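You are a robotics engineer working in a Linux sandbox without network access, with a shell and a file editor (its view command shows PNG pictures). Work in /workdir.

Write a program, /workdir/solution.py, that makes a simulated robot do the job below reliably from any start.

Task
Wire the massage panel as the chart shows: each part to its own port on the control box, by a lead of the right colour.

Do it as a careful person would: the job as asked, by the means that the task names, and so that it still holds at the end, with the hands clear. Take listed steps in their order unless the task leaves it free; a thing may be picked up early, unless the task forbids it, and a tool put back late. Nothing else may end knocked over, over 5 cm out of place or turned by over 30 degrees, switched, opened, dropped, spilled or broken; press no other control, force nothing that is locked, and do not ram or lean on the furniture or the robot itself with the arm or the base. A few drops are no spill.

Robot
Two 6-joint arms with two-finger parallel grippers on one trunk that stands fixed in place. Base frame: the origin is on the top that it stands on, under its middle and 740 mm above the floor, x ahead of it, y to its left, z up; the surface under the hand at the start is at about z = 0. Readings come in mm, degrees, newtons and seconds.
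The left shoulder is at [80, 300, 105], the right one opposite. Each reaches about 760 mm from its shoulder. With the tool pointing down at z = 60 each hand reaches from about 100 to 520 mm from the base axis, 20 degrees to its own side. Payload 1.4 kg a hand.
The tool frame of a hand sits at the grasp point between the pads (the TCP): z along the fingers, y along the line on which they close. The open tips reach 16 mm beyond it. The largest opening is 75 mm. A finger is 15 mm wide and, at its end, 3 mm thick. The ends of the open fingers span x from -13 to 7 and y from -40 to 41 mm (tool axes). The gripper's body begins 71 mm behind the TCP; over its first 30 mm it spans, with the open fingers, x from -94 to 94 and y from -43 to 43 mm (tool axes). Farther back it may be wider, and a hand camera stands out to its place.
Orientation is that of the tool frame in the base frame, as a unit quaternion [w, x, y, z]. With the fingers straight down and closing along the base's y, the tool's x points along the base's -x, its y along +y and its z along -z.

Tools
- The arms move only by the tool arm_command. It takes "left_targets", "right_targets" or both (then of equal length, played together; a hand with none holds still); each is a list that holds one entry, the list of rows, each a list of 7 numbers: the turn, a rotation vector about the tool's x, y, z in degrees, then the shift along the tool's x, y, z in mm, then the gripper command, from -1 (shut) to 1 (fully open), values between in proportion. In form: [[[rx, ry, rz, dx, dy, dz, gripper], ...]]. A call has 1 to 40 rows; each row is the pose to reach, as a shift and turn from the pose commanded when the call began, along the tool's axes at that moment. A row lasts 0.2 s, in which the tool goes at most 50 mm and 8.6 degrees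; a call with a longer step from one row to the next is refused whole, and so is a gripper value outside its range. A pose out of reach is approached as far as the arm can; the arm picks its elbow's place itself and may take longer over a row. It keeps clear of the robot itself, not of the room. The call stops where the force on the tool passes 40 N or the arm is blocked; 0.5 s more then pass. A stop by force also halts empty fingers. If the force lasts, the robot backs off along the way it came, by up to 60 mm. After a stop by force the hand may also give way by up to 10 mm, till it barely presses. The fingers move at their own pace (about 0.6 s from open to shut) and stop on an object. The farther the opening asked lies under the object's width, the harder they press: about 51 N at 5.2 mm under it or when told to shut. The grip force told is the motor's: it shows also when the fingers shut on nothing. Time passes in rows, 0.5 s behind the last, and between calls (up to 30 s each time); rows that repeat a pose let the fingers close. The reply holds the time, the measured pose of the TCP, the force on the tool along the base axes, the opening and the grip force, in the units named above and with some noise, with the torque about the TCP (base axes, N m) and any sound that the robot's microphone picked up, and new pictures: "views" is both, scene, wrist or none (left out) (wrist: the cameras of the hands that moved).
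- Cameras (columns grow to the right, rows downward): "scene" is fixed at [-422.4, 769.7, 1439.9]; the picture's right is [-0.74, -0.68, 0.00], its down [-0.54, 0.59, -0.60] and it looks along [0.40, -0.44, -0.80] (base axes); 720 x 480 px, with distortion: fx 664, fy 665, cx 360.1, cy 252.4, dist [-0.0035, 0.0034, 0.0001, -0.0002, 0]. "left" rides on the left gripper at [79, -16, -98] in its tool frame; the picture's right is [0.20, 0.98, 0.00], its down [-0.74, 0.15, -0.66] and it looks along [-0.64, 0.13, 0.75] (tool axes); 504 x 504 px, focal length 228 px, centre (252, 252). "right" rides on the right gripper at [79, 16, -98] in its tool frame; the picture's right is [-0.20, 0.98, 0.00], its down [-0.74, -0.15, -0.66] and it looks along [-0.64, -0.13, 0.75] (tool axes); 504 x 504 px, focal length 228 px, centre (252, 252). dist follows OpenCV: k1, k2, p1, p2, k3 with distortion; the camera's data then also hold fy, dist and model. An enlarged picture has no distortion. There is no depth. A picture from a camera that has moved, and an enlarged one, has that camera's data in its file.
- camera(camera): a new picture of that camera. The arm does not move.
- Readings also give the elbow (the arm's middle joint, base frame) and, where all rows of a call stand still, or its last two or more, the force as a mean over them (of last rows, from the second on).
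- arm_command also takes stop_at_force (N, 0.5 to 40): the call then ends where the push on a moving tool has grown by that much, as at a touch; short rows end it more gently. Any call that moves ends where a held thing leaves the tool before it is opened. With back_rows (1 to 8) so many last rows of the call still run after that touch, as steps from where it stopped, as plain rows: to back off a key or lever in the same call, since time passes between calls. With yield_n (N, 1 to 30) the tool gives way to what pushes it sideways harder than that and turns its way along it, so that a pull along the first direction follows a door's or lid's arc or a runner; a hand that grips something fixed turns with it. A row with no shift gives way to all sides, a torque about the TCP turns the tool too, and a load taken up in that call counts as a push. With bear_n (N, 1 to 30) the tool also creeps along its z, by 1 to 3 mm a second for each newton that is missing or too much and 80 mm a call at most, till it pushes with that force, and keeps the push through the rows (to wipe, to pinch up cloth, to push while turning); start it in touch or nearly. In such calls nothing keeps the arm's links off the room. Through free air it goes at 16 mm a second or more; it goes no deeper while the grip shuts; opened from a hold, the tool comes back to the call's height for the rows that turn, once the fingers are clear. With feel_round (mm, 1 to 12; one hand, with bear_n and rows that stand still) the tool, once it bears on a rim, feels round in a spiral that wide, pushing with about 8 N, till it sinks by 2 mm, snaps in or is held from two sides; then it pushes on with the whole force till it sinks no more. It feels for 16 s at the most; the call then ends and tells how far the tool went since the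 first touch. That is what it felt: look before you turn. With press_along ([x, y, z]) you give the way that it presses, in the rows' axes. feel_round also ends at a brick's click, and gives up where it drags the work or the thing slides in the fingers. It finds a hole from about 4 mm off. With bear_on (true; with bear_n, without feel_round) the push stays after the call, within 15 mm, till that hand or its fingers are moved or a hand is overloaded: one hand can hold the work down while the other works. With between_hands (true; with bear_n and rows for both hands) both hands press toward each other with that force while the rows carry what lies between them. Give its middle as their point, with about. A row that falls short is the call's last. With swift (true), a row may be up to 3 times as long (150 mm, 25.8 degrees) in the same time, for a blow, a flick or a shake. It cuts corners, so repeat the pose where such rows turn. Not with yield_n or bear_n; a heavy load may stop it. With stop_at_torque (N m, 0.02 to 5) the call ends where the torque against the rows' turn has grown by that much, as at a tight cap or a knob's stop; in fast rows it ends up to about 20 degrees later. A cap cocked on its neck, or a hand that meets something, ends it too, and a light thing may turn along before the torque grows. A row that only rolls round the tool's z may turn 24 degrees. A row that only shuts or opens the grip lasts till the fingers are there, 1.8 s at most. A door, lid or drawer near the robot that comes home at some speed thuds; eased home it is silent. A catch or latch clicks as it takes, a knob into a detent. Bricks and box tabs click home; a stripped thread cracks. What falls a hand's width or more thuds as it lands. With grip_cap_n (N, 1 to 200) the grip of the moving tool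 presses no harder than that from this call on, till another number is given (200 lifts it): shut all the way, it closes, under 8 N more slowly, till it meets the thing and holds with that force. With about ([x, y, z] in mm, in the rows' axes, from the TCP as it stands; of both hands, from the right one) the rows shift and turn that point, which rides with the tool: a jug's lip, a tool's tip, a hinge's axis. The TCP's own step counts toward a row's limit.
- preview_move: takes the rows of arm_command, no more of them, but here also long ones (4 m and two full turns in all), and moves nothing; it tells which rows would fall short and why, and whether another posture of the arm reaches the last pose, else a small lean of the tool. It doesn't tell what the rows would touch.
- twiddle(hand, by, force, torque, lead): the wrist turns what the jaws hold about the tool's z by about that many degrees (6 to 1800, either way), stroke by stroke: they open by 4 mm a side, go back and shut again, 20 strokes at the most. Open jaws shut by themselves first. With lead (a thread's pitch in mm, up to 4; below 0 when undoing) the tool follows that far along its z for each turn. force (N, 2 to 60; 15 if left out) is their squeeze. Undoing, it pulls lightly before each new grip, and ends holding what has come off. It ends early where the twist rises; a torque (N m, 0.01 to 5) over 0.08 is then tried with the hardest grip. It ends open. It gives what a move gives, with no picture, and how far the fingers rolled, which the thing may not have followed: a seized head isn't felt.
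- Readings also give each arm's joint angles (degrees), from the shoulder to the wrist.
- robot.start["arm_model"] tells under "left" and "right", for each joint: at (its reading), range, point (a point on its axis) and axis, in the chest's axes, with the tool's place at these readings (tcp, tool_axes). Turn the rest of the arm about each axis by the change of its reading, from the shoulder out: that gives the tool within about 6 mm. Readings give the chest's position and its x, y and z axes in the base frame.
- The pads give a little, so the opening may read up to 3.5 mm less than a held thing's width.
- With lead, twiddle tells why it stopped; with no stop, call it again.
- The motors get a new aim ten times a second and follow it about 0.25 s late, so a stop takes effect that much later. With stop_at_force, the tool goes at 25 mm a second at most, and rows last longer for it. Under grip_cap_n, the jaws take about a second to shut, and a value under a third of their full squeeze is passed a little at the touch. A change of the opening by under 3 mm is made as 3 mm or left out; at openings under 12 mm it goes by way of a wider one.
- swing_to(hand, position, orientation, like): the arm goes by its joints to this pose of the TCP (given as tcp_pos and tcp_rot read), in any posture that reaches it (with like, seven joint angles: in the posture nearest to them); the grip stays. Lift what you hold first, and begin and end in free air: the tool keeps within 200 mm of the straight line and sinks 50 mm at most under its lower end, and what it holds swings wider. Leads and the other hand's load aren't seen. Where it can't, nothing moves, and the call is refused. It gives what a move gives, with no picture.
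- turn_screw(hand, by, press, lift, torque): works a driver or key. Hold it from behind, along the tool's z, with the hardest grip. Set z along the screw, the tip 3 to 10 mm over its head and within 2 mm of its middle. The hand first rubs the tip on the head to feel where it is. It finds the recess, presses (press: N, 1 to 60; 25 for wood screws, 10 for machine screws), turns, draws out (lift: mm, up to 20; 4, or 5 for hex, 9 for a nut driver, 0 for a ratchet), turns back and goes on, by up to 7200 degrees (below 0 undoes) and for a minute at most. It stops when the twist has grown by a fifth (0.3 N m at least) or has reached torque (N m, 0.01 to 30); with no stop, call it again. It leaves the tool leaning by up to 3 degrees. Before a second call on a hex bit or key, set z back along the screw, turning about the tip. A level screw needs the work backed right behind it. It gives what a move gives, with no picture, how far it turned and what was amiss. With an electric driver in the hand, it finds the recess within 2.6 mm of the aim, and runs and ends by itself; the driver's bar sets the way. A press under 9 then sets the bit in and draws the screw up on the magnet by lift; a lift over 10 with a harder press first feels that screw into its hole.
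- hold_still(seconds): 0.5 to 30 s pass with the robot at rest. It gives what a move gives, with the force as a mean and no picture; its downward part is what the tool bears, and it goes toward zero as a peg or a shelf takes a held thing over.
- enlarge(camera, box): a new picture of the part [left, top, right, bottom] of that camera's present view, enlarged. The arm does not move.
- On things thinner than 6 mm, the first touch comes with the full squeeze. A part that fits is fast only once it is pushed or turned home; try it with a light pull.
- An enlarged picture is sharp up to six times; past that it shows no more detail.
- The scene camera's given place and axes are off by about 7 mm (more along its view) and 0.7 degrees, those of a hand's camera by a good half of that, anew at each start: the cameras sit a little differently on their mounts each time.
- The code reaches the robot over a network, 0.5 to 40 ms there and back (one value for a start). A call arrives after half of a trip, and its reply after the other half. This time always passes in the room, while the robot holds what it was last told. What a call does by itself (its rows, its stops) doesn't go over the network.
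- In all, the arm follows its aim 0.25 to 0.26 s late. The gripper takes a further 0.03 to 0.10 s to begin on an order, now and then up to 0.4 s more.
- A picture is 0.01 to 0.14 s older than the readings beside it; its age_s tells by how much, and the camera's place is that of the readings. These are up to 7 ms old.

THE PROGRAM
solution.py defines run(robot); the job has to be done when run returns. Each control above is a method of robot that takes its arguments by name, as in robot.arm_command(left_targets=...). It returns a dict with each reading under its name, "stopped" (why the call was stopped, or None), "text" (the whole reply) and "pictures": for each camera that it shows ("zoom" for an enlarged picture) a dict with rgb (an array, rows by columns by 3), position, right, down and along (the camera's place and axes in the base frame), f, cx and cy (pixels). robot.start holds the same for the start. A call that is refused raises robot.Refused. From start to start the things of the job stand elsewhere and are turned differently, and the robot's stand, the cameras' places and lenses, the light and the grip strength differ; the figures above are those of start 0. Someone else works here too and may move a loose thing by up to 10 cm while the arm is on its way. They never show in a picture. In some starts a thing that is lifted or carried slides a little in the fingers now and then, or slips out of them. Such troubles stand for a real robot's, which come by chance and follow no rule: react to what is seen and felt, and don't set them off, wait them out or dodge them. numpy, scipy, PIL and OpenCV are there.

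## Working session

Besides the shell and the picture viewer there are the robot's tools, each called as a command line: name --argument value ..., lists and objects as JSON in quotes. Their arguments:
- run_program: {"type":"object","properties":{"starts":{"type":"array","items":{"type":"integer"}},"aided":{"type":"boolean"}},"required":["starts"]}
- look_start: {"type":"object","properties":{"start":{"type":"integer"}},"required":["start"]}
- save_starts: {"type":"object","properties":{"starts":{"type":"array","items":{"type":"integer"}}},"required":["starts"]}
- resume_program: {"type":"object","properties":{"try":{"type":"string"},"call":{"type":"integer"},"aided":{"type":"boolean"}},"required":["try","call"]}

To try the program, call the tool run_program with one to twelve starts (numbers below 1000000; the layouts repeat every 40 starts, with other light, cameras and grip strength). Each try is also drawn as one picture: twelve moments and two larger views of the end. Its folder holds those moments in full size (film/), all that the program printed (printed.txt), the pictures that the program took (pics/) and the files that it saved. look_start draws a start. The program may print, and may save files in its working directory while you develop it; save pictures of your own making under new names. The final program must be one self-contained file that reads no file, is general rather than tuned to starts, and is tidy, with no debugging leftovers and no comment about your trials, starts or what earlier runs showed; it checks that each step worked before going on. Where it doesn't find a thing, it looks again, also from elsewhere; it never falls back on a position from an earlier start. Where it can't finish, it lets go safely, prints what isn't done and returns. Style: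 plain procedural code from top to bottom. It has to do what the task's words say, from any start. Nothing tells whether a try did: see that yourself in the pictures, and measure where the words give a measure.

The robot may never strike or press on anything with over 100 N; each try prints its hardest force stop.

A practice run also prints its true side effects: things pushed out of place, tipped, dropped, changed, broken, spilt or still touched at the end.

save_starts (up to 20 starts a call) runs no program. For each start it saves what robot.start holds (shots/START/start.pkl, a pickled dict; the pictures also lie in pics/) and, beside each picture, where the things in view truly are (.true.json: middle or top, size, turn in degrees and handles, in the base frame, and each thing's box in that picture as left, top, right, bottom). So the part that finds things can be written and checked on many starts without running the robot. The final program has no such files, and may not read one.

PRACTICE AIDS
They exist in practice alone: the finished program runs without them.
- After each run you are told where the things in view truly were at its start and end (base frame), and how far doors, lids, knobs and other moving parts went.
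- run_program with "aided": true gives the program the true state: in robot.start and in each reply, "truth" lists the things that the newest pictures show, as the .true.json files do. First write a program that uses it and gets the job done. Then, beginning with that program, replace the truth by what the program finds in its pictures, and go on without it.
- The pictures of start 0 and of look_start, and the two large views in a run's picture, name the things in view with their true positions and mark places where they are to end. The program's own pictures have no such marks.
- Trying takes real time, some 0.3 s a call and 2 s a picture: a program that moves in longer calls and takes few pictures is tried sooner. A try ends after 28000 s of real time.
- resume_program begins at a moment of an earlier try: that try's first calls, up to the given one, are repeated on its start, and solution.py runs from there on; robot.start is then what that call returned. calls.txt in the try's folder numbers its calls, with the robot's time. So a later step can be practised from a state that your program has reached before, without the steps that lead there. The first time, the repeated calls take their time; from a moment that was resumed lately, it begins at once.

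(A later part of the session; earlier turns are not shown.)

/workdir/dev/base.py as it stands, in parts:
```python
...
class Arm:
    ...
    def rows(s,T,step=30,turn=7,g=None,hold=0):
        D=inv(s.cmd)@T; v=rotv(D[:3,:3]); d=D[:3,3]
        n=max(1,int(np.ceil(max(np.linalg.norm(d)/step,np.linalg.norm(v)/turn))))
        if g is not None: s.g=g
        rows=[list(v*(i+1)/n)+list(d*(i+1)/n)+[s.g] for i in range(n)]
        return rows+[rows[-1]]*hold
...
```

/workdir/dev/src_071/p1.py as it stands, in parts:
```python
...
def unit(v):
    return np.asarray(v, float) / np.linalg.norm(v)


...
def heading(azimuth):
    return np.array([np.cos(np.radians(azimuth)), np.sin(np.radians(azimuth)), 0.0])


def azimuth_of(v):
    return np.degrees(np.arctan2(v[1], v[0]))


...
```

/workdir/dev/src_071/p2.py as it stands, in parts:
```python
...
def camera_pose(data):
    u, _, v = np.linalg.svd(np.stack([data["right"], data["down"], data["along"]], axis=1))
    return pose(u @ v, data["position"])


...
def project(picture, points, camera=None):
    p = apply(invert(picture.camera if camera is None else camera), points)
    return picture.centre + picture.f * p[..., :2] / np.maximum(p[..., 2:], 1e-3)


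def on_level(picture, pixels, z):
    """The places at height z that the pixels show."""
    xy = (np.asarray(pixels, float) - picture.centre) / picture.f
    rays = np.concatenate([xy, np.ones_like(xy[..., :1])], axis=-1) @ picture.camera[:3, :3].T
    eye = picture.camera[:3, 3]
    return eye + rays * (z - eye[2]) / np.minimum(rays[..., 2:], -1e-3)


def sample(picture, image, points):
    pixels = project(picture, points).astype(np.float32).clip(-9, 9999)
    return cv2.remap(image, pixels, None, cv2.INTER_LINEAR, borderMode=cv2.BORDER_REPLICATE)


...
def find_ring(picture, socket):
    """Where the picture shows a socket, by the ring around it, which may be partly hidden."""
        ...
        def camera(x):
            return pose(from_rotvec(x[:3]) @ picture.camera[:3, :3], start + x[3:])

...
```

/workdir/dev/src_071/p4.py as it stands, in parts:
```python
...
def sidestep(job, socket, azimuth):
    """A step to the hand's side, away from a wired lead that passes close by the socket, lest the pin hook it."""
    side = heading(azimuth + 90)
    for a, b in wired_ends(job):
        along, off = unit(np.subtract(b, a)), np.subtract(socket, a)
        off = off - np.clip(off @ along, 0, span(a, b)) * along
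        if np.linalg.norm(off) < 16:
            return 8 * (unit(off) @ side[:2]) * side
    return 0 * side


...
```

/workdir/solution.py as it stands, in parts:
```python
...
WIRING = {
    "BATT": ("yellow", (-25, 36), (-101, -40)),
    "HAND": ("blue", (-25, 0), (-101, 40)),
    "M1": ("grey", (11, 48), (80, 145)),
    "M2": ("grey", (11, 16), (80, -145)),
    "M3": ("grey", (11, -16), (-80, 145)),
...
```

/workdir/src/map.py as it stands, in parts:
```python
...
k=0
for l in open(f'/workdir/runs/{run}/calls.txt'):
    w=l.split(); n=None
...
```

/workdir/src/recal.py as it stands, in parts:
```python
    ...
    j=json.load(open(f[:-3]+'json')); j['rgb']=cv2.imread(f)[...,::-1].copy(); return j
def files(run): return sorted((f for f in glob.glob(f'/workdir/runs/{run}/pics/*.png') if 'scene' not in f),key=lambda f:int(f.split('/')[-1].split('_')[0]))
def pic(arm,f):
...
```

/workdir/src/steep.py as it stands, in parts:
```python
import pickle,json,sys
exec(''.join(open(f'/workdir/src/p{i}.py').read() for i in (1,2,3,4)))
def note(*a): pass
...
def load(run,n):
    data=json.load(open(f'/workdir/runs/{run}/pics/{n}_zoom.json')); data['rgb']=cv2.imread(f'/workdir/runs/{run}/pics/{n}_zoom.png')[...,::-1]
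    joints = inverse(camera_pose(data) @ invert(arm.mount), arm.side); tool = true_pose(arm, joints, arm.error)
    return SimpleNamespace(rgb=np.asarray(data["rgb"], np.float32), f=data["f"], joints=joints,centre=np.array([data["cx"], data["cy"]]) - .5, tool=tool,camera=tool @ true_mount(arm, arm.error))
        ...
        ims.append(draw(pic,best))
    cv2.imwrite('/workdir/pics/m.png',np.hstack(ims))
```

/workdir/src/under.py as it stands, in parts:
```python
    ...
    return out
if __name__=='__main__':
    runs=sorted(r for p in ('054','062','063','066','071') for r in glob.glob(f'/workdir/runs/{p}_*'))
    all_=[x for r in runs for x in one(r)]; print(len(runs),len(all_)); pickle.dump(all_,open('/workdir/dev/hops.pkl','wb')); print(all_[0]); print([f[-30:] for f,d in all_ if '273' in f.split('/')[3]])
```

resume_program --try "066_start262" --call 552

```text
start 262: the program ran to its end; ended at 778 s after 0 calls; force stops 0; side effects: none; picture: runs/072_start262/film.png
truly, at the start (base frame, mm): grey lead middle [356.0, 253.0, 3.0]; grey plug middle [212.0, 253.0, 6.0], turned -90.0 degrees; grey plug middle [500.0, 253.0, 6.0], turned -90.0 degrees; grey lead middle [356.0, -187.0, 3.0]; grey plug middle [500.0, -187.0, 6.0], turned -90.0 degrees; grey lead middle [397.0, 326.0, 3.0]; grey plug middle [255.0, 346.0, 6.0], turned -98.0 degrees; grey plug middle [539.0, 305.0, 6.0], turned -98.0 degrees; grey lead middle [290.0, -289.0, 3.0]; grey plug middle [432.0, -312.0, 6.0], turned -99.0 degrees; red lead middle [356.0, 291.0, 3.0]; red plug middle [212.0, 291.0, 6.0], turned -90.0 degrees; red plug middle [500.0, 291.0, 6.0], turned -90.0 degrees; blue lead middle [369.0, -270.0, 3.0]; blue plug middle [229.0, -231.0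, 6.0], turned -106.0 degrees; blue plug middle [510.0, -310.0, 6.0], turned -106.0 degrees
truly, at the end (base frame, mm): grey lead middle [414.0, 140.0, 69.0]; grey plug middle [392.0, 81.0, 47.0], turned -20.0 degrees; grey plug middle [461.0, 178.0, 48.0], turned -15.0 degrees; grey lead middle [387.0, 120.0, 84.0]; grey plug middle [392.0, 17.0, 47.0], turned 0.0 degrees; grey plug middle [385.0, 220.0, 24.0], turned -20.0 degrees; grey lead middle [412.0, -36.0, 66.0]; grey plug middle [392.0, 49.0, 48.0], turned -160.0 degrees; grey lead middle [290.0, -289.0, 3.0]; grey plug middle [148.0, -266.0, 6.0], turned -99.0 degrees; grey plug middle [432.0, -312.0, 6.0], turned -99.0 degrees; red lead middle [359.0, 293.0, 3.0]; red plug middle [215.0, 291.0, 6.0], turned -89.0 degrees; red plug middle [503.0, 291.0, 6.0], turned -91.0 degrees; blue lead middle [342.0, 79.0, 67.0]; blue plug middle [356.0, 33.0, 45.0], turned -2.0 degrees
```

```bash
cp /workdir/dev/final_071.py /workdir/solution.py
```

```text
(no output)
```

```bash
cd /workdir/src; cat > under2.py <<'E'
import pickle,json,sys
from multiprocessing import Pool
exec(''.join(open(f'/workdir/src/p{i}.py').read() for i in (1,2,3,4)))
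cv2.setNumThreads(1)
last=[0]
def note(*a): last[0]=a[-1]
def pic_of(f,d):
    pic=SimpleNamespace(rgb=cv2.imread(f)[...,::-1].astype(np.float32),f=d['f'],centre=np.array([d['cx'],d['cy']])-.5,camera=camera_pose(d))
    return pic
def one(x):
    f,d=x; pic=pic_of(f,d); eye=pic.camera[:3,3]
    s=on_level(pic,(252,252),0); s=eye+unit(s-eye)*158
    c=find_ring(pic,s); return c,last[0]
if __name__=='__main__':
    H=pickle.load(open('/workdir/dev/hops.pkl','rb'))
    keep=[]
    import glob
    for run in sorted({f.split('/')[3] for f,d in H}):
        calls=[l.split() for l in open(f'/workdir/runs/{run}/calls.txt')]; idx=[i for i,w in enumerate(calls) if w[3] in('camera','enlarge')]
        fs=sorted(glob.glob(f'/workdir/runs/{run}/pics/*.png'),key=lambda f:int(f.split('/')[-1].split('_')[0])); fs=[f for f in fs if int(f.split('/')[-1].split('_')[0])>0]
        for f,d in H:
            if f in fs:
                k=fs.index(f); nxt=json.load(open(fs[k+1][:-3]+'json'))
                if nxt['f']<780: keep.append((f,d))
    with Pool(2) as p: R=p.map(one,keep,20)
    pickle.dump([(f,d,c,s) for (f,d),(c,s) in zip(keep,R)],open('/workdir/dev/hops2.pkl','wb')); print(len(keep),np.percentile([s for c,s in R],[1,5,25,50]))
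E
time OMP_NUM_THREADS=1 timeout 200 python3 under2.py; cat > under3.py <<'E'
__name__='x'; exec(open('/workdir/src/under2.py').read())
H=pickle.load(open('/workdir/dev/hops2.pkl','rb')); out=[]
for f,d,c,s in H:
    pic=pic_of(f,d); az=azimuth_of(pic.camera[:3,3]-c)
    img=cv2.GaussianBlur(pic.rgb.min(axis=2),(0,0),1.5)
    v=sample(pic,img,c+np.array([[5.3*heading(az+side*a) for a in range(60,121,10)] for side in (-1,1)])).mean(axis=1)
    out.append((v.min()/v.max(),f,project(pic,c)))
out.sort(key=lambda o:o[0]); print(np.percentile([o[0] for o in out],[.5,1,2,3,5,10,50]).round(2))
ims=[]
for r,f,px in out[:40]:
    im=cv2.resize(cv2.getRectSubPix(cv2.imread(f),(170,170),(float(px[0]),float(px[1])+20)),(190,190)); im=(255*(im/255)**.8).astype('u1')
    cv2.putText(im,f'{f.split("/")[3][9:]} {f.split("/")[-1][:3]} {r:.2f}',(2,13),0,.5,(0,0,255),1); ims.append(im)
cv2.imwrite('/workdir/pics/m.png',np.vstack([np.hstack(ims[i:i+10]) for i in range(0,40,10)]))
E
time python3 under3.py
```

```text
841 [0.11859631 0.15571596 0.2475276  0.31976455]
[0.25 0.32 0.4  0.48 0.56 0.6  0.76]
real	0m34.502s
user	0m38.892s
sys	0m10.023s

real	0m17.519s
user	0m17.389s
sys	0m0.135s
```

View /workdir/pics/m.png

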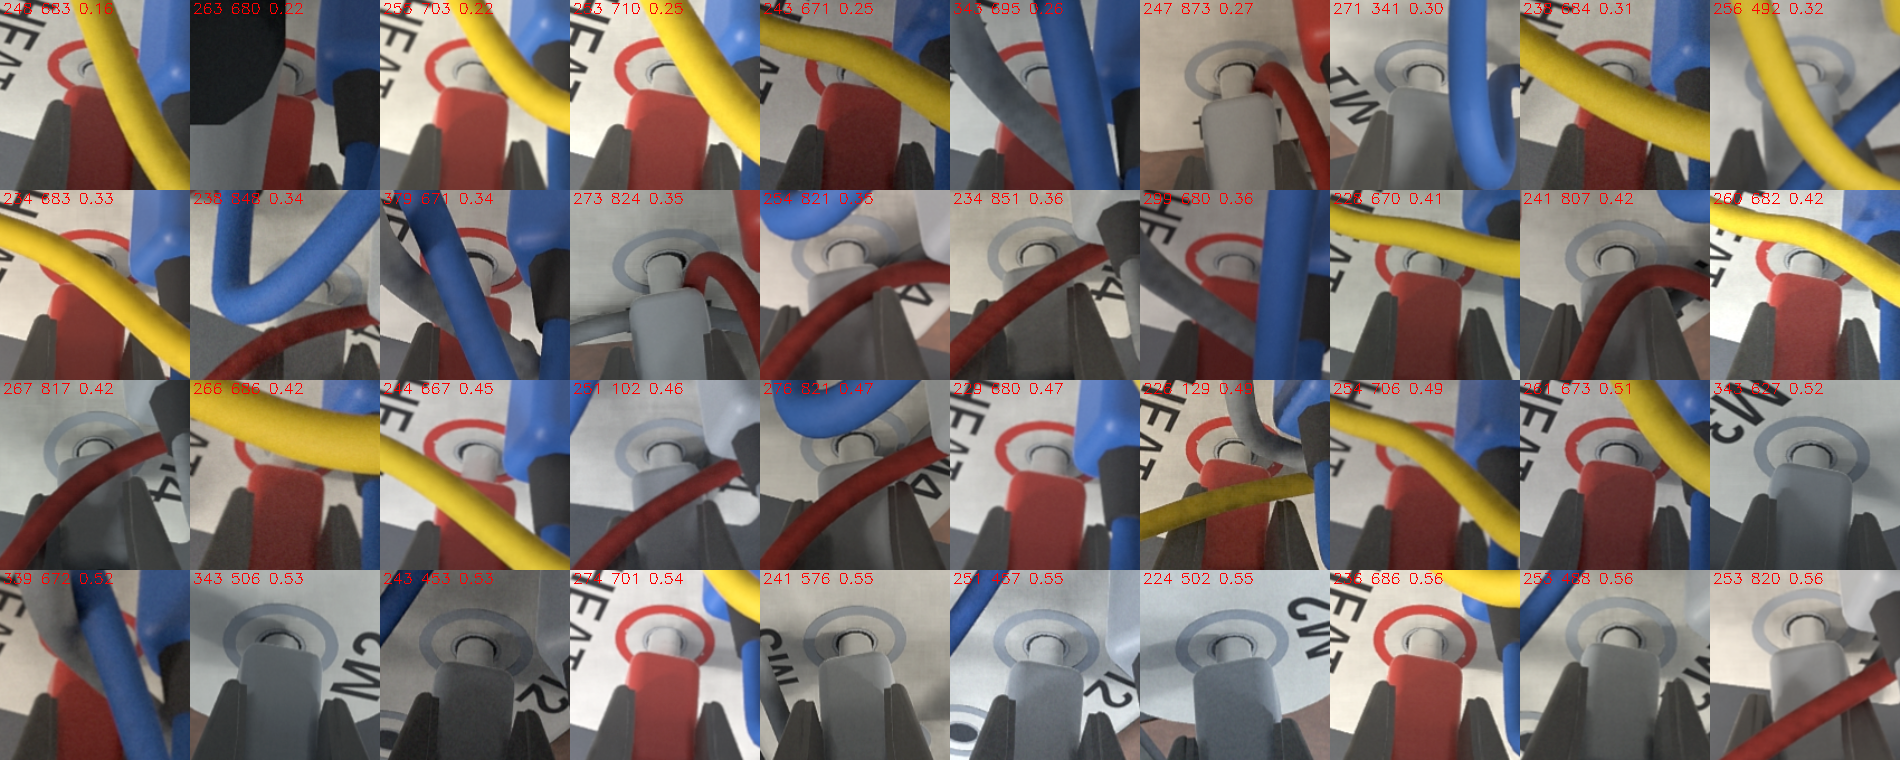

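```bash
cd /workdir/src; cat > under4.py <<'E'
__name__='x'; exec(open('/workdir/src/under2.py').read())
import glob
H=pickle.load(open('/workdir/dev/hops2.pkl','rb')); rows=[]
for run in sorted({f.split('/')[3] for f,*_ in H}):
    mine=[h for h in H if h[0].split('/')[3]==run]
    if len(mine)<14: continue
    f,d,c,s=mine[-2]; pic=pic_of(f,d); az=azimuth_of(pic.camera[:3,3]-c)%360
    fs=sorted(glob.glob(f'/workdir/runs/{run}/pics/*.png'),key=lambda f:int(f.split('/')[-1].split('_')[0])); num=lambda f:int(f.split('/')[-1].split('_')[0])
    k=fs.index(f)
    while num(fs[k])-num(fs[k-1])==3: k-=1
    rows.append((az,run,fs[k-1],fs[k],f,c))
rows.sort(key=lambda r:-r[0]); pickle.dump(rows,open('/workdir/dev/m4.pkl','wb'))
print([(r[1][:3]+'/'+r[1][9:],round(r[0]),int(r[5][0]),int(r[5][1])) for r in rows])
ims=[]
for az,run,a,b,f,c in rows[:14]:
    col=[]
    for g in (a,f):
        im=cv2.resize(cv2.imread(g),(270,270),interpolation=cv2.INTER_AREA); im=(255*(im/255)**.8).astype('u1'); cv2.putText(im,f'{run[:3]}/{run[9:]} {az:.0f}',(2,13),0,.5,(0,255,255),1); col.append(im)
    ims.append(np.vstack(col))
cv2.imwrite('/workdir/pics/m.png',np.vstack([np.hstack(ims[i:i+7]) for i in (0,7)]))
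E
python3 under4.py
```

```text
[('071/273', 186, 429, 23), ('062/242', 185, 429, 21), ('063/247', 183, 433, 16), ('054/233', 183, 430, 18), ('063/249', 182, 434, 21), ('063/246', 181, 431, 25), ('054/224', 144, 431, 28), ('066/264', 143, 428, 28), ('054/225', 143, 426, 32), ('066/255', 143, 427, 30), ('071/265', 142, 429, 25), ('066/291', 134, 390, -17), ('062/241', 128, 399, -29), ('066/254', 123, 388, -20), ('054/226', 123, 393, -18), ('071/302', 122, 395, -22), ('062/266', 122, 395, -24), ('063/245', 122, 396, -18), ('063/250', 121, 391, -16), ('066/343', 121, 391, 342), ('071/276', 121, 395, -16), ('063/256', 120, 396, -20), ('063/248', 120, 399, -18), ('071/269', 118, 386, -35), ('071/275', 118, 394, -18), ('062/234', 118, 388, 5), ('063/253', 118, 386, 1), ('063/303', 118, 390, 332), ('062/235', 117, 394, -23), ('054/263', 117, 389, 333), ('066/339', 117, 395, 336), ('071/274', 117, 387, 2), ('063/251', 116, 392, -15), ('054/229', 116, 389, -44), ('054/230', 116, 429, -47), ('062/299', 116, 394, 334), ('071/270', 116, 428, -45), ('066/260', 115, 389, -11), ('071/379', 115, 393, 335), ('054/259', 115, 394, 330), ('062/239', 115, 392, -5), ('063/252', 115, 392, -11), ('071/268', 114, 387, -5), ('054/228', 114, 389, -8), ('066/267', 114, 389, -1), ('066/261', 114, 391, -19), ('054/232', 113, 389, -11), ('054/227', 113, 384, 0), ('062/238', 113, 390, -10), ('071/271', 112, 429, -50), ('071/272', 112, 386, -13), ('062/240', 112, 385, 0), ('062/236', 112, 400, -16), ('054/231', 111, 427, -47), ('062/237', 111, 394, -11), ('062/243', 111, 428, -51), ('066/258', 109, 393, -17), ('063/244', 109, 388, -17)]
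```

View /workdir/pics/m.png

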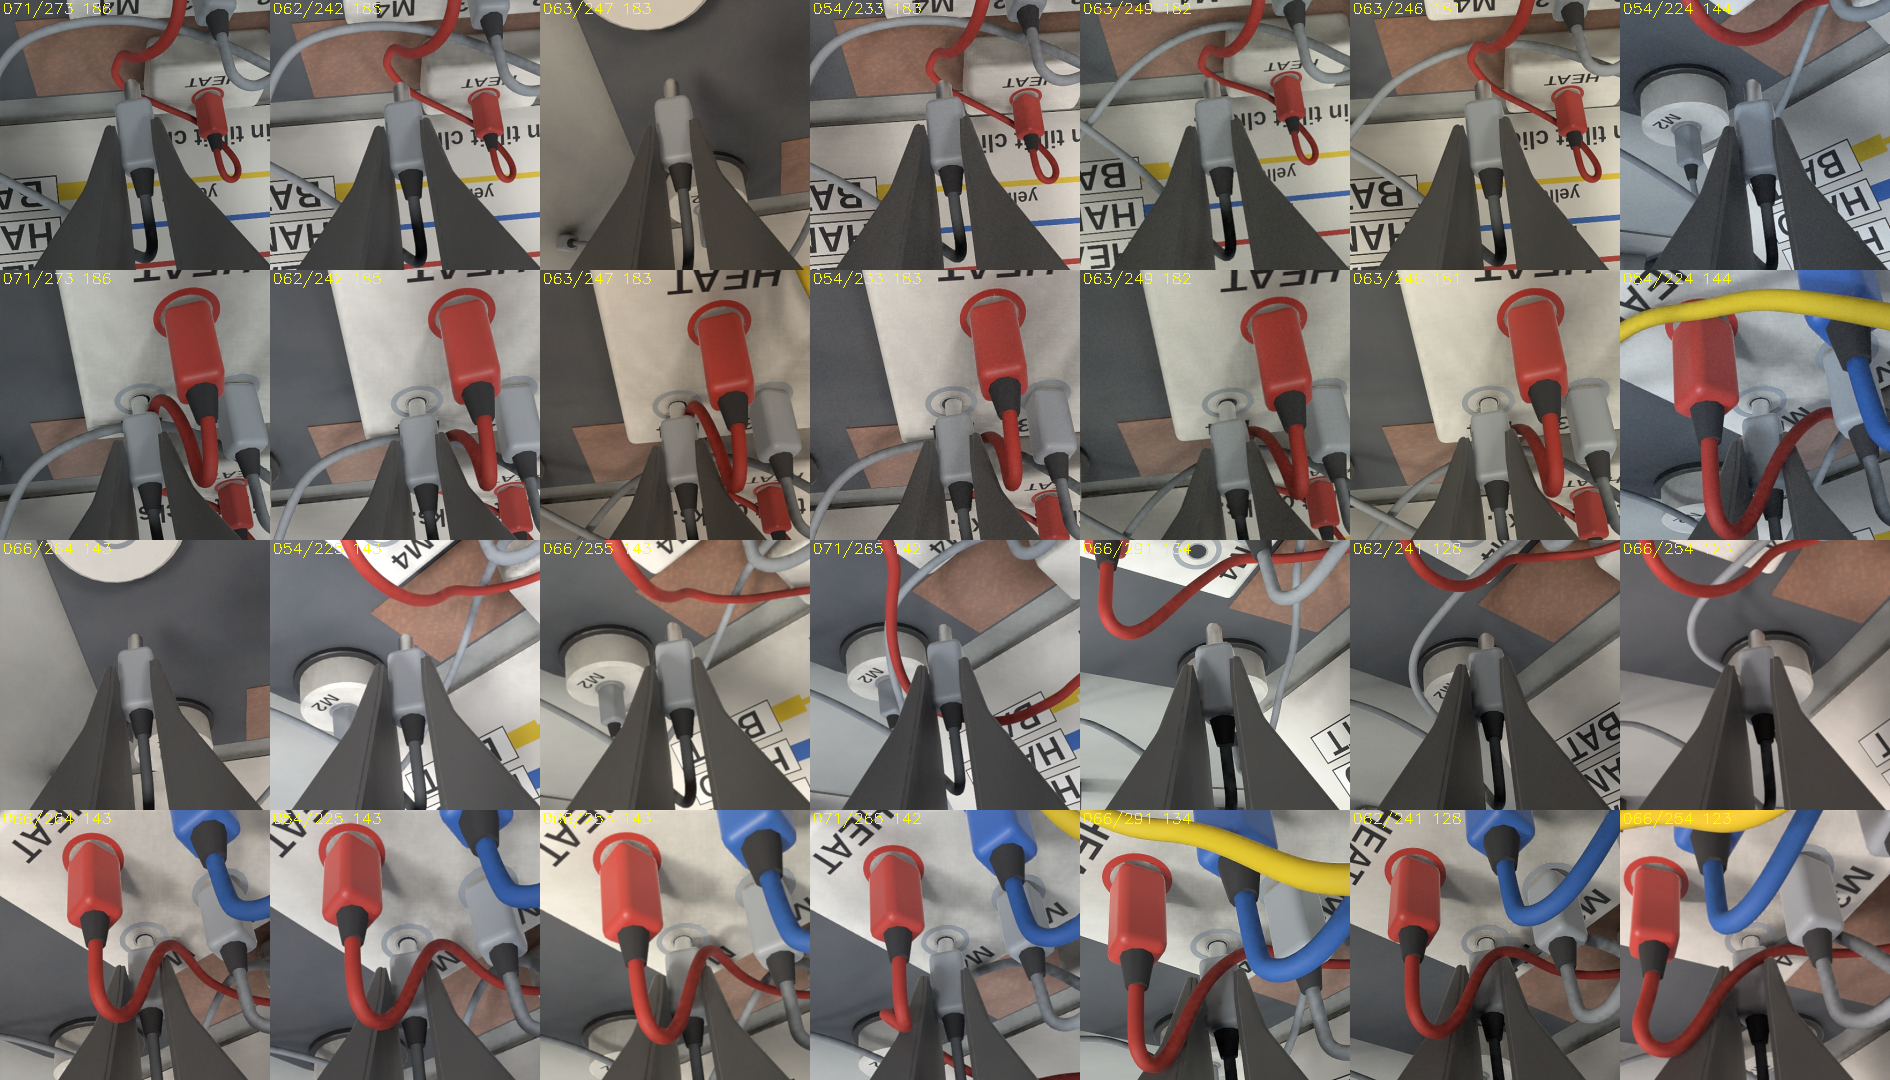

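```bash
cd /workdir/src; sed -i 's/        if np.linalg.norm(off) < 16:/        if np.linalg.norm(off) < 23:/' p4.py; python3 final.py; mkdir -p ../dev/src_073; cp p[1-4].py ../dev/src_073/; cp ../solution.py ../dev/final_073.py; diff ../dev/final_071.py ../solution.py; python3 - <<'E'
exec(open('/workdir/solution.py').read())
job=SimpleNamespace(seated={})
for name,(c,*ends) in WIRING.items():
    for e in ends:
        print(name,e,[sidestep(job,e,az)[:2].round(1).tolist() for az in (-90,120,145,180)]); job.seated[e]=1
E
```

```text
1829 lines; longest 119
1161c1161
<         if np.linalg.norm(off) < 16:
---
>         if np.linalg.norm(off) < 23:
BATT (-25, 36) [[0.0, 0.0], [-0.0, -0.0], [-0.0, -0.0], [-0.0, -0.0]]
BATT (-101, -40) [[0.0, 0.0], [-0.0, -0.0], [-0.0, -0.0], [-0.0, -0.0]]
HAND (-25, 0) [[0.0, 0.0], [-0.0, -0.0], [-0.0, -0.0], [-0.0, -0.0]]
HAND (-101, 40) [[0.0, 0.0], [-0.0, -0.0], [-0.0, -0.0], [-0.0, -0.0]]
M1 (11, 48) [[0.0, 0.0], [-0.0, -0.0], [-0.0, -0.0], [-0.0, -0.0]]
M1 (80, 145) [[0.0, 0.0], [-0.0, -0.0], [-0.0, -0.0], [-0.0, -0.0]]
M2 (11, 16) [[0.0, 0.0], [-0.0, -0.0], [-0.0, -0.0], [-0.0, -0.0]]
M2 (80, -145) [[0.0, 0.0], [-0.0, -0.0], [-0.0, -0.0], [-0.0, -0.0]]
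M3 (11, -16) [[-7.4, -0.0], [-6.9, -4.0], [-3.9, -5.6], [-0.0, -3.2]]
M3 (-80, 145) [[0.0, 0.0], [-0.0, -0.0], [-0.0, -0.0], [-0.0, -0.0]]
HEAT (-25, -36) [[0.0, 0.0], [-0.0, -0.0], [-0.0, -0.0], [-0.0, -0.0]]
HEAT (95, 0) [[0.0, 0.0], [-0.0, -0.0], [-0.0, -0.0], [-0.0, -0.0]]
M4 (11, -48) [[2.3, 0.0], [-1.6, -0.9], [-2.8, -4.1], [-0.0, -7.7]]
M4 (-80, -145) [[0.0, 0.0], [-0.0, -0.0], [-0.0, -0.0], [-0.0, -0.0]]
```

run_program --starts '[277,278,280,281,282,286,287,289,295,304,313,383]'

```text
start 277: the program ran to its end; ended at 1293 s after 934 calls; force stops 0; side effects: none; picture: runs/073_start277/film.png
truly, at the start (base frame, mm): grey lead middle [356.0, 253.0, 3.0]; grey plug middle [212.0, 253.0, 6.0], turned -90.0 degrees; grey plug middle [500.0, 253.0, 6.0], turned -90.0 degrees; grey lead middle [356.0, -187.0, 3.0]; grey plug middle [500.0, -187.0, 6.0], turned -90.0 degrees; grey lead middle [424.0, 339.0, 3.0]; grey plug middle [281.0, 325.0, 6.0], turned -84.0 degrees; grey plug middle [567.0, 354.0, 6.0], turned -84.0 degrees; grey lead middle [350.0, -313.0, 3.0]; grey plug middle [207.0, -325.0, 6.0], turned -85.0 degrees; grey plug middle [493.0, -300.0, 6.0], turned -85.0 degrees; red lead middle [356.0, 291.0, 3.0]; red plug middle [212.0, 291.0, 6.0], turned -90.0 degrees; red plug middle [500.0, 291.0, 6.0], turned -90.0 degrees; blue lead middle [345.0, -221.0, 3.0]; blue plug middle [491.0, -224.0, 6.0], turned -91.0 degrees
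truly, at the end (base frame, mm): grey lead middle [415.0, 135.0, 65.0]; grey plug middle [392.0, 81.0, 48.0], turned -19.0 degrees; grey plug middle [461.0, 178.0, 47.0], turned -15.0 degrees; grey lead middle [368.0, 105.0, 75.0]; grey plug middle [392.0, 17.0, 47.0], turned -2.0 degrees; grey plug middle [301.0, 178.0, 47.0], turned 29.0 degrees; grey lead middle [432.0, -25.0, 61.0]; grey plug middle [392.0, 49.0, 47.0], turned -160.0 degrees; grey plug middle [461.0, -112.0, 47.0], turned -158.0 degrees; grey lead middle [379.0, -80.0, 81.0]; grey plug middle [392.0, -15.0, 47.0], turned -140.0 degrees; grey plug middle [301.0, -112.0, 47.0], turned 137.0 degrees; red lead middle [427.0, 18.0, 57.0]; red plug middle [355.0, -3.0, 47.0], turned -169.0 degrees; red plug middle [476.0, 33.0, 47.0], turned 166.0 degrees; blue lead middle [340.0, 80.0, 65.0]
BATT: the plug is not in the fingers.
BATT: the plug did not go in.
All seven parts are wired.

start 278: the program ran to its end; ended at 1632 s after 1100 calls; force stops 4, the hardest at 45 N; side effects: none; picture: runs/073_start278/film.png
truly, at the start (base frame, mm): grey lead middle [356.0, 253.0, 3.0]; grey plug middle [212.0, 253.0, 6.0], turned -90.0 degrees; grey plug middle [500.0, 253.0, 6.0], turned -90.0 degrees; grey lead middle [356.0, -187.0, 3.0]; grey plug middle [500.0, -187.0, 6.0], turned -90.0 degrees; grey lead middle [281.0, 349.0, 3.0]; grey plug middle [425.0, 353.0, 6.0], turned -88.0 degrees; grey lead middle [391.0, -303.0, 3.0]; grey plug middle [248.0, -292.0, 6.0], turned -94.0 degrees; grey plug middle [535.0, -314.0, 6.0], turned -94.0 degrees; red lead middle [356.0, 291.0, 3.0]; red plug middle [212.0, 291.0, 6.0], turned -90.0 degrees; red plug middle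 [500.0, 291.0, 6.0], turned -90.0 degrees; blue lead middle [366.0, -243.0, 3.0]; blue plug middle [511.0, -258.0, 6.0], turned -96.0 degrees; yellow lead middle [177.0, 93.0, 3.0]
truly, at the end (base frame, mm): grey lead middle [420.0, 139.0, 86.0]; grey plug middle [392.0, 81.0, 47.0], turned -18.0 degrees; grey plug middle [461.0, 177.0, 47.0], turned -15.0 degrees; grey lead middle [443.0, -20.0, 64.0]; grey plug middle [392.0, 48.0, 47.0], turned -90.0 degrees; grey plug middle [461.0, -112.0, 47.0], turned -158.0 degrees; grey lead middle [373.0, -73.0, 61.0]; grey plug middle [392.0, -16.0, 48.0], turned -70.0 degrees; grey plug middle [302.0, -112.0, 48.0], turned 136.0 degrees; grey lead middle [367.0, 109.0, 73.0]; grey plug middle [392.0, 16.0, 47.0], turned 0.0 degrees; grey plug middle [301.0, 177.0, 48.0], turned 30.0 degrees; red lead middle [428.0, 11.0, 56.0]; red plug middle [355.0, -4.0, 48.0], turned -168.0 degrees; red plug middle [476.0, 33.0, 47.0], turned 168.0 degrees; blue lead middle [338.0, 81.0, 64.0]
M4: the plug sits badly in the fingers.
All seven parts are wired.

start 280: the program ran to its end; ended at 1265 s after 859 calls; force stops 0; side effects: none; picture: runs/073_start280/film.png
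truly, at the start (base frame, mm): grey lead middle [356.0, 253.0, 3.0]; grey plug middle [212.0, 253.0, 6.0], turned -90.0 degrees; grey plug middle [500.0, 253.0, 6.0], turned -90.0 degrees; grey lead middle [356.0, -187.0, 3.0]; grey plug middle [212.0, -187.0, 6.0], turned -90.0 degrees; grey plug middle [500.0, -187.0, 6.0], turned -90.0 degrees; grey lead middle [319.0, 356.0, 3.0]; grey plug middle [177.0, 330.0, 6.0], turned -80.0 degrees; grey plug middle [460.0, 381.0, 6.0], turned -80.0 degrees; grey lead middle [302.0, -302.0, 3.0]; grey plug middle [159.0, -296.0, 6.0], turned -92.0 degrees; grey plug middle [446.0, -308.0, 6.0], turned -92.0 degrees; red lead middle [356.0, 291.0, 3.0]; red plug middle [212.0, 291.0, 6.0], turned -90.0 degrees; red plug middle [500.0, 291.0, 6.0], turned -90.0 degrees; blue lead middle [382.0, -230.0, 3.0]
truly, at the end (base frame, mm): grey lead middle [412.0, 135.0, 60.0]; grey plug middle [392.0, 81.0, 48.0], turned -20.0 degrees; grey plug middle [461.0, 178.0, 47.0], turned -16.0 degrees; grey lead middle [367.0, 105.0, 74.0]; grey plug middle [392.0, 17.0, 47.0], turned -1.0 degrees; grey plug middle [301.0, 178.0, 48.0], turned 30.0 degrees; grey lead middle [436.0, -25.0, 62.0]; grey plug middle [392.0, 49.0, 47.0], turned -161.0 degrees; grey plug middle [461.0, -112.0, 47.0], turned -158.0 degrees; grey lead middle [379.0, -82.0, 84.0]; grey plug middle [392.0, -15.0, 47.0], turned -150.0 degrees; grey plug middle [302.0, -112.0, 48.0], turned 137.0 degrees; red lead middle [426.0, 12.0, 56.0]; red plug middle [355.0, -3.0, 48.0], turned -169.0 degrees; red plug middle [476.0, 33.0, 47.0], turned 167.0 degrees; blue lead middle [317.0, 63.0, 68.0]
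All seven parts are wired.

start 281: the program ran to its end; ended at 1111 s after 776 calls; force stops 0; side effects: none; picture: runs/073_start281/film.png
truly, at the start (base frame, mm): grey lead middle [356.0, 253.0, 3.0]; grey plug middle [212.0, 253.0, 6.0], turned -90.0 degrees; grey plug middle [500.0, 253.0, 6.0], turned -90.0 degrees; grey lead middle [356.0, -187.0, 3.0]; grey plug middle [500.0, -187.0, 6.0], turned -90.0 degrees; grey lead middle [439.0, 346.0, 3.0]; grey plug middle [295.0, 341.0, 6.0], turned -88.0 degrees; grey plug middle [582.0, 351.0, 6.0], turned -88.0 degrees; grey lead middle [358.0, -305.0, 3.0]; grey plug middle [223.0, -255.0, 6.0], turned -110.0 degrees; grey plug middle [493.0, -354.0, 6.0], turned -110.0 degrees; red lead middle [338.0, 290.0, 3.0]; red plug middle [194.0, 292.0, 6.0], turned -91.0 degrees; red plug middle [482.0, 288.0, 6.0], turned -91.0 degrees; blue lead middle [356.0, -225.0, 3.0]; blue plug middle [502.0, -225.0, 6.0], turned -90.0 degrees
truly, at the end (base frame, mm): grey lead middle [400.0, 141.0, 77.0]; grey plug middle [392.0, 81.0, 47.0], turned -9.0 degrees; grey plug middle [461.0, 178.0, 47.0], turned -17.0 degrees; grey lead middle [356.0, 105.0, 66.0]; grey plug middle [392.0, 17.0, 47.0], turned 1.0 degrees; grey plug middle [301.0, 178.0, 47.0], turned 29.0 degrees; grey lead middle [439.0, -23.0, 63.0]; grey plug middle [392.0, 49.0, 47.0], turned -160.0 degrees; grey plug middle [461.0, -112.0, 47.0], turned -167.0 degrees; grey lead middle [380.0, -78.0, 79.0]; grey plug middle [392.0, -15.0, 47.0], turned -130.0 degrees; grey plug middle [301.0, -112.0, 47.0], turned 136.0 degrees; red lead middle [435.0, 10.0, 58.0]; red plug middle [356.0, -3.0, 47.0], turned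 -169.0 degrees; red plug middle [476.0, 33.0, 48.0], turned 157.0 degrees; blue lead middle [339.0, 81.0, 64.0]
All seven parts are wired.

start 282: the program ran to its end; ended at 1140 s after 793 calls; force stops 0; side effects: none; picture: runs/073_start282/film.png
truly, at the start (base frame, mm): grey lead middle [391.0, 288.0, 3.0]; grey plug middle [248.0, 288.0, 6.0], turned -90.0 degrees; grey plug middle [535.0, 288.0, 6.0], turned -90.0 degrees; grey lead middle [391.0, -152.0, 3.0]; grey plug middle [248.0, -152.0, 6.0], turned -90.0 degrees; grey plug middle [535.0, -152.0, 6.0], turned -90.0 degrees; grey lead middle [349.0, 375.0, 3.0]; grey plug middle [205.0, 378.0, 6.0], turned -91.0 degrees; grey plug middle [492.0, 373.0, 6.0], turned -91.0 degrees; grey lead middle [349.0, -256.0, 3.0]; grey plug middle [205.0, -258.0, 6.0], turned -89.0 degrees; grey plug middle [493.0, -254.0, 6.0], turned -89.0 degrees; red lead middle [391.0, 326.0, 3.0]; red plug middle [248.0, 326.0, 6.0], turned -90.0 degrees; red plug middle [535.0, 326.0, 6.0], turned -90.0 degrees; blue lead middle [394.0, -196.0, 3.0]
truly, at the end (base frame, mm): grey lead middle [442.0, 173.0, 65.0]; grey plug middle [427.0, 116.0, 47.0], turned -9.0 degrees; grey plug middle [496.0, 213.0, 47.0], turned -16.0 degrees; grey lead middle [405.0, 141.0, 84.0]; grey plug middle [427.0, 52.0, 47.0], turned -30.0 degrees; grey plug middle [336.0, 213.0, 48.0], turned 30.0 degrees; grey lead middle [465.0, 7.0, 64.0]; grey plug middle [427.0, 84.0, 47.0], turned -159.0 degrees; grey plug middle [496.0, -77.0, 47.0], turned -106.0 degrees; grey lead middle [417.0, -38.0, 82.0]; grey plug middle [428.0, 20.0, 47.0], turned -80.0 degrees; grey plug middle [337.0, -77.0, 47.0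], turned 137.0 degrees; red lead middle [469.0, 45.0, 55.0]; red plug middle [391.0, 32.0, 48.0], turned -169.0 degrees; red plug middle [512.0, 68.0, 48.0], turned 148.0 degrees; blue lead middle [375.0, 117.0, 64.0]
All seven parts are wired.

start 286: the program ran to its end; ended at 2272 s after 1490 calls; force stops 0; side effects: none; picture: runs/073_start286/film.png
truly, at the start (base frame, mm): grey lead middle [391.0, 288.0, 3.0]; grey plug middle [248.0, 288.0, 6.0], turned -90.0 degrees; grey plug middle [535.0, 288.0, 6.0], turned -90.0 degrees; grey lead middle [391.0, -152.0, 3.0]; grey plug middle [248.0, -152.0, 6.0], turned -90.0 degrees; grey plug middle [535.0, -152.0, 6.0], turned -90.0 degrees; grey lead middle [341.0, 365.0, 3.0]; grey plug middle [197.0, 363.0, 6.0], turned -89.0 degrees; grey plug middle [485.0, 367.0, 6.0], turned -89.0 degrees; grey lead middle [382.0, -259.0, 3.0]; grey plug middle [238.0, -250.0, 6.0], turned -94.0 degrees; grey plug middle [525.0, -269.0, 6.0], turned -94.0 degrees; red lead middle [391.0, 326.0, 3.0]; red plug middle [248.0, 326.0, 6.0], turned -90.0 degrees; red plug middle [535.0, 326.0, 6.0], turned -90.0 degrees; blue lead middle [391.0, -190.0, 3.0]
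truly, at the end (base frame, mm): grey lead middle [439.0, 135.0, 67.0]; grey plug middle [420.0, 80.0, 47.0], turned -15.0 degrees; grey plug middle [502.0, 167.0, 47.0], turned -15.0 degrees; grey lead middle [389.0, 109.0, 66.0]; grey plug middle [412.0, 16.0, 48.0], turned -4.0 degrees; grey plug middle [344.0, 188.0, 47.0], turned 22.0 degrees; grey lead middle [453.0, -32.0, 65.0]; grey plug middle [416.0, 48.0, 47.0], turned -167.0 degrees; grey plug middle [463.0, -121.0, 47.0], turned 166.0 degrees; grey lead middle [378.0, -59.0, 82.0]; grey plug middle [305.0, -99.0, 47.0], turned 39.0 degrees; grey plug middle [408.0, -16.0, 48.0], turned 132.0 degrees; red lead middle [457.0, 4.0, 58.0]; red plug middle [374.0, 1.0, 48.0], turned -175.0 degrees; red plug middle [498.0, 21.0, 48.0], turned 142.0 degrees; blue lead middle [369.0, 88.0, 64.0]
M4: the plug is not in the fingers.
M4: the fingers missed the plug.
M4: the free end can't be had.
M4: the free end can't be had.
M4: the free end can't be had.
M4: the free end can't be had.
All seven parts are wired.

start 287: the program ran to its end; ended at 1375 s after 982 calls; force stops 1, the hardest at 45 N; side effects: none; picture: runs/073_start287/film.png
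truly, at the start (base frame, mm): grey lead middle [391.0, 288.0, 3.0]; grey plug middle [248.0, 288.0, 6.0], turned -90.0 degrees; grey plug middle [535.0, 288.0, 6.0], turned -90.0 degrees; grey lead middle [391.0, -152.0, 3.0]; grey plug middle [248.0, -152.0, 6.0], turned -90.0 degrees; grey plug middle [535.0, -152.0, 6.0], turned -90.0 degrees; grey lead middle [321.0, 401.0, 3.0]; grey plug middle [177.0, 396.0, 6.0], turned -88.0 degrees; grey plug middle [465.0, 406.0, 6.0], turned -88.0 degrees; grey lead middle [417.0, -242.0, 3.0]; grey plug middle [276.0, -272.0, 6.0], turned -78.0 degrees; grey plug middle [558.0, -213.0, 6.0], turned -78.0 degrees; red lead middle [391.0, 326.0, 3.0]; red plug middle [248.0, 326.0, 6.0], turned -90.0 degrees; red plug middle [535.0, 326.0, 6.0], turned -90.0 degrees; blue lead middle [391.0, -190.0, 3.0]
truly, at the end (base frame, mm): grey lead middle [448.0, 179.0, 56.0]; grey plug middle [427.0, 116.0, 47.0], turned -12.0 degrees; grey plug middle [496.0, 213.0, 48.0], turned -16.0 degrees; grey lead middle [405.0, 139.0, 78.0]; grey plug middle [427.0, 52.0, 48.0], turned -88.0 degrees; grey plug middle [337.0, 213.0, 47.0], turned 29.0 degrees; grey lead middle [465.0, 8.0, 62.0]; grey plug middle [428.0, 84.0, 47.0], turned -160.0 degrees; grey plug middle [496.0, -77.0, 47.0], turned -106.0 degrees; grey lead middle [419.0, -35.0, 77.0]; grey plug middle [427.0, 20.0, 47.0], turned -81.0 degrees; grey plug middle [337.0, -76.0, 48.0], turned 136.0 degrees; red lead middle [465.0, 51.0, 57.0]; red plug middle [391.0, 32.0, 47.0], turned -169.0 degrees; red plug middle [512.0, 68.0, 47.0], turned 148.0 degrees; blue lead middle [350.0, 100.0, 62.0]
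M3: the plug sits badly in the fingers.
M3: the fingers missed the plug.
All seven parts are wired.

start 289: the program ran to its end; ended at 1241 s after 881 calls; force stops 0; side effects: none; picture: runs/073_start289/film.png
truly, at the start (base frame, mm): grey lead middle [391.0, 288.0, 3.0]; grey plug middle [248.0, 288.0, 6.0], turned -90.0 degrees; grey plug middle [535.0, 288.0, 6.0], turned -90.0 degrees; grey lead middle [391.0, -152.0, 3.0]; grey plug middle [248.0, -152.0, 6.0], turned -90.0 degrees; grey plug middle [535.0, -152.0, 6.0], turned -90.0 degrees; grey lead middle [388.0, 384.0, 3.0]; grey plug middle [244.0, 389.0, 6.0], turned -92.0 degrees; grey plug middle [531.0, 379.0, 6.0], turned -92.0 degrees; grey lead middle [341.0, -247.0, 3.0]; grey plug middle [481.0, -282.0, 6.0], turned -104.0 degrees; red lead middle [391.0, 326.0, 3.0]; red plug middle [248.0, 326.0, 6.0], turned -90.0 degrees; red plug middle [535.0, 326.0, 6.0], turned -90.0 degrees; blue lead middle [406.0, -205.0, 3.0]; blue plug middle [260.0, -196.0, 6.0], turned -93.0 degrees
truly, at the end (base frame, mm): grey lead middle [457.0, 167.0, 66.0]; grey plug middle [427.0, 116.0, 47.0], turned -8.0 degrees; grey plug middle [496.0, 214.0, 48.0], turned -17.0 degrees; grey lead middle [397.0, 139.0, 85.0]; grey plug middle [427.0, 52.0, 47.0], turned -10.0 degrees; grey plug middle [337.0, 213.0, 47.0], turned -60.0 degrees; grey lead middle [469.0, 4.0, 72.0]; grey plug middle [427.0, 84.0, 47.0], turned -159.0 degrees; grey plug middle [496.0, -76.0, 47.0], turned -107.0 degrees; grey lead middle [419.0, -36.0, 79.0]; grey plug middle [428.0, 21.0, 48.0], turned -80.0 degrees; grey plug middle [337.0, -76.0, 48.0], turned 137.0 degrees; red lead middle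 [467.0, 35.0, 59.0]; red plug middle [391.0, 32.0, 47.0], turned -169.0 degrees; red plug middle [511.0, 68.0, 47.0], turned 147.0 degrees; blue lead middle [376.0, 115.0, 65.0]
M3: the free end can't be had.
M3: the fingers missed the plug.
M4: the plug can't be taken where it was seen.
All seven parts are wired.

start 295: the program ran to its end; ended at 1157 s after 829 calls; force stops 0; side effects: none; picture: runs/073_start295/film.png
truly, at the start (base frame, mm): grey lead middle [391.0, 288.0, 3.0]; grey plug middle [248.0, 288.0, 6.0], turned -90.0 degrees; grey plug middle [535.0, 288.0, 6.0], turned -90.0 degrees; grey lead middle [391.0, -152.0, 3.0]; grey plug middle [248.0, -152.0, 6.0], turned -90.0 degrees; grey plug middle [535.0, -152.0, 6.0], turned -90.0 degrees; grey lead middle [317.0, 373.0, 3.0]; grey plug middle [176.0, 346.0, 6.0], turned -79.0 degrees; grey plug middle [458.0, 401.0, 6.0], turned -79.0 degrees; grey lead middle [360.0, -271.0, 3.0]; grey plug middle [216.0, -265.0, 6.0], turned -93.0 degrees; grey plug middle [504.0, -278.0, 6.0], turned -93.0 degrees; red lead middle [391.0, 326.0, 3.0]; red plug middle [248.0, 326.0, 6.0], turned -90.0 degrees; red plug middle [535.0, 326.0, 6.0], turned -90.0 degrees; blue lead middle [384.0, -188.0, 3.0]
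truly, at the end (base frame, mm): grey lead middle [444.0, 172.0, 66.0]; grey plug middle [427.0, 116.0, 48.0], turned -9.0 degrees; grey plug middle [496.0, 213.0, 47.0], turned -5.0 degrees; grey lead middle [403.0, 140.0, 79.0]; grey plug middle [428.0, 52.0, 47.0], turned -11.0 degrees; grey plug middle [337.0, 213.0, 48.0], turned 30.0 degrees; grey lead middle [461.0, 4.0, 63.0]; grey plug middle [427.0, 84.0, 47.0], turned -160.0 degrees; grey plug middle [496.0, -77.0, 47.0], turned -96.0 degrees; grey lead middle [416.0, -42.0, 77.0]; grey plug middle [428.0, 20.0, 47.0], turned -119.0 degrees; grey plug middle [337.0, -76.0, 48.0], turned 137.0 degrees; red lead middle [470.0, 42.0, 56.0]; red plug middle [392.0, 32.0, 48.0], turned -169.0 degrees; red plug middle [511.0, 68.0, 47.0], turned 148.0 degrees; blue lead middle [364.0, 115.0, 72.0]
All seven parts are wired.

start 304: the program ran to its end; ended at 1117 s after 812 calls; force stops 0; side effects: none; picture: runs/073_start304/film.png
truly, at the start (base frame, mm): grey lead middle [391.0, 288.0, 3.0]; grey plug middle [248.0, 288.0, 6.0], turned -90.0 degrees; grey plug middle [535.0, 288.0, 6.0], turned -90.0 degrees; grey lead middle [391.0, -152.0, 3.0]; grey plug middle [248.0, -152.0, 6.0], turned -90.0 degrees; grey plug middle [535.0, -152.0, 6.0], turned -90.0 degrees; grey lead middle [392.0, 377.0, 3.0]; grey plug middle [249.0, 381.0, 6.0], turned -92.0 degrees; grey plug middle [536.0, 373.0, 6.0], turned -92.0 degrees; grey lead middle [431.0, -217.0, 3.0]; grey plug middle [288.0, -237.0, 6.0], turned -82.0 degrees; red lead middle [391.0, 326.0, 3.0]; red plug middle [248.0, 326.0, 6.0], turned -90.0 degrees; red plug middle [535.0, 326.0, 6.0], turned -90.0 degrees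; blue lead middle [391.0, -190.0, 3.0]; blue plug middle [537.0, -190.0, 6.0], turned -90.0 degrees
truly, at the end (base frame, mm): grey lead middle [434.0, 175.0, 68.0]; grey plug middle [427.0, 116.0, 48.0], turned 2.0 degrees; grey plug middle [496.0, 213.0, 47.0], turned -15.0 degrees; grey lead middle [404.0, 140.0, 80.0]; grey plug middle [428.0, 52.0, 47.0], turned -11.0 degrees; grey plug middle [337.0, 213.0, 48.0], turned 29.0 degrees; grey lead middle [475.0, 10.0, 66.0]; grey plug middle [427.0, 84.0, 47.0], turned -160.0 degrees; grey plug middle [496.0, -77.0, 47.0], turned 174.0 degrees; grey lead middle [416.0, -48.0, 84.0]; grey plug middle [427.0, 19.0, 50.0], turned -120.0 degrees; grey plug middle [337.0, -77.0, 47.0], turned 137.0 degrees; red lead middle [466.0, 30.0, 60.0]; red plug middle [392.0, 32.0, 47.0], turned -169.0 degrees; red plug middle [512.0, 68.0, 47.0], turned 27.0 degrees; blue lead middle [376.0, 117.0, 65.0]
All seven parts are wired.

start 313: the program ran to its end; ended at 1221 s after 869 calls; force stops 0; side effects: none; picture: runs/073_start313/film.png
truly, at the start (base frame, mm): grey lead middle [391.0, 288.0, 3.0]; grey plug middle [248.0, 288.0, 6.0], turned -90.0 degrees; grey plug middle [535.0, 288.0, 6.0], turned -90.0 degrees; grey lead middle [391.0, -152.0, 3.0]; grey plug middle [248.0, -152.0, 6.0], turned -90.0 degrees; grey plug middle [535.0, -152.0, 6.0], turned -90.0 degrees; grey lead middle [397.0, 404.0, 3.0]; grey plug middle [255.0, 383.0, 6.0], turned -82.0 degrees; grey lead middle [401.0, -276.0, 3.0]; grey plug middle [257.0, -280.0, 6.0], turned -88.0 degrees; grey plug middle [545.0, -271.0, 6.0], turned -88.0 degrees; red lead middle [376.0, 321.0, 3.0]; red plug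 middle [233.0, 318.0, 6.0], turned -89.0 degrees; red plug middle [520.0, 324.0, 6.0], turned -89.0 degrees; blue lead middle [442.0, -209.0, 3.0]; blue plug middle [297.0, -192.0, 6.0], turned -97.0 degrees
truly, at the end (base frame, mm): grey lead middle [444.0, 170.0, 60.0]; grey plug middle [427.0, 116.0, 47.0], turned -9.0 degrees; grey plug middle [496.0, 213.0, 47.0], turned -6.0 degrees; grey lead middle [404.0, 140.0, 78.0]; grey plug middle [428.0, 52.0, 47.0], turned -1.0 degrees; grey plug middle [336.0, 213.0, 47.0], turned 30.0 degrees; grey lead middle [467.0, 8.0, 51.0]; grey plug middle [427.0, 84.0, 47.0], turned -160.0 degrees; grey plug middle [496.0, -77.0, 47.0], turned 157.0 degrees; grey lead middle [418.0, -38.0, 81.0]; grey plug middle [427.0, 20.0, 47.0], turned -80.0 degrees; grey plug middle [337.0, -77.0, 47.0], turned 137.0 degrees; red lead middle [474.0, 45.0, 59.0]; red plug middle [391.0, 32.0, 47.0], turned -169.0 degrees; red plug middle [511.0, 68.0, 48.0], turned 148.0 degrees; blue lead middle [375.0, 116.0, 65.0]
M4: the fingers missed the plug.
All seven parts are wired.

start 383: the program ran to its end; ended at 1116 s after 799 calls; force stops 0; side effects: none; picture: runs/073_start383/film.png
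truly, at the start (base frame, mm): grey lead middle [356.0, 606.0, 3.0]; grey plug middle [212.0, 606.0, 6.0], turned -90.0 degrees; grey plug middle [500.0, 606.0, 6.0], turned -90.0 degrees; grey lead middle [356.0, 166.0, 3.0]; grey plug middle [212.0, 166.0, 6.0], turned -90.0 degrees; grey plug middle [500.0, 166.0, 6.0], turned -90.0 degrees; grey lead middle [297.0, 705.0, 3.0]; grey plug middle [154.0, 722.0, 6.0], turned -97.0 degrees; grey plug middle [439.0, 688.0, 6.0], turned -97.0 degrees; grey lead middle [266.0, 58.0, 3.0]; grey plug middle [410.0, 54.0, 6.0], turned -92.0 degrees; red lead middle [344.0, 652.0, 3.0]; red plug middle [200.0, 650.0, 6.0], turned -89.0 degrees; red plug middle [488.0, 653.0, 6.0], turned -89.0 degrees; blue lead middle [347.0, 111.0, 3.0]; blue plug middle [201.0, 109.0, 6.0], turned -89.0 degrees
truly, at the end (base frame, mm): grey lead middle [336.0, 435.0, 80.0]; grey plug middle [392.0, 370.0, 47.0], turned -161.0 degrees; grey plug middle [301.0, 531.0, 47.0], turned 30.0 degrees; grey lead middle [429.0, 473.0, 80.0]; grey plug middle [392.0, 434.0, 47.0], turned 179.0 degrees; grey plug middle [461.0, 531.0, 47.0], turned 54.0 degrees; grey lead middle [374.0, 272.0, 68.0]; grey plug middle [392.0, 337.0, 49.0], turned -159.0 degrees; grey plug middle [301.0, 241.0, 47.0], turned 137.0 degrees; grey lead middle [435.0, 324.0, 66.0]; grey plug middle [392.0, 402.0, 48.0], turned -158.0 degrees; grey plug middle [461.0, 242.0, 48.0], turned -178.0 degrees; red lead middle [420.0, 349.0, 68.0]; red plug middle [356.0, 351.0, 48.0], turned -169.0 degrees; red plug middle [476.0, 386.0, 47.0], turned -2.0 degrees; blue lead middle [314.0, 427.0, 72.0]
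M1: the free end can't be had.
All seven parts are wired.
```

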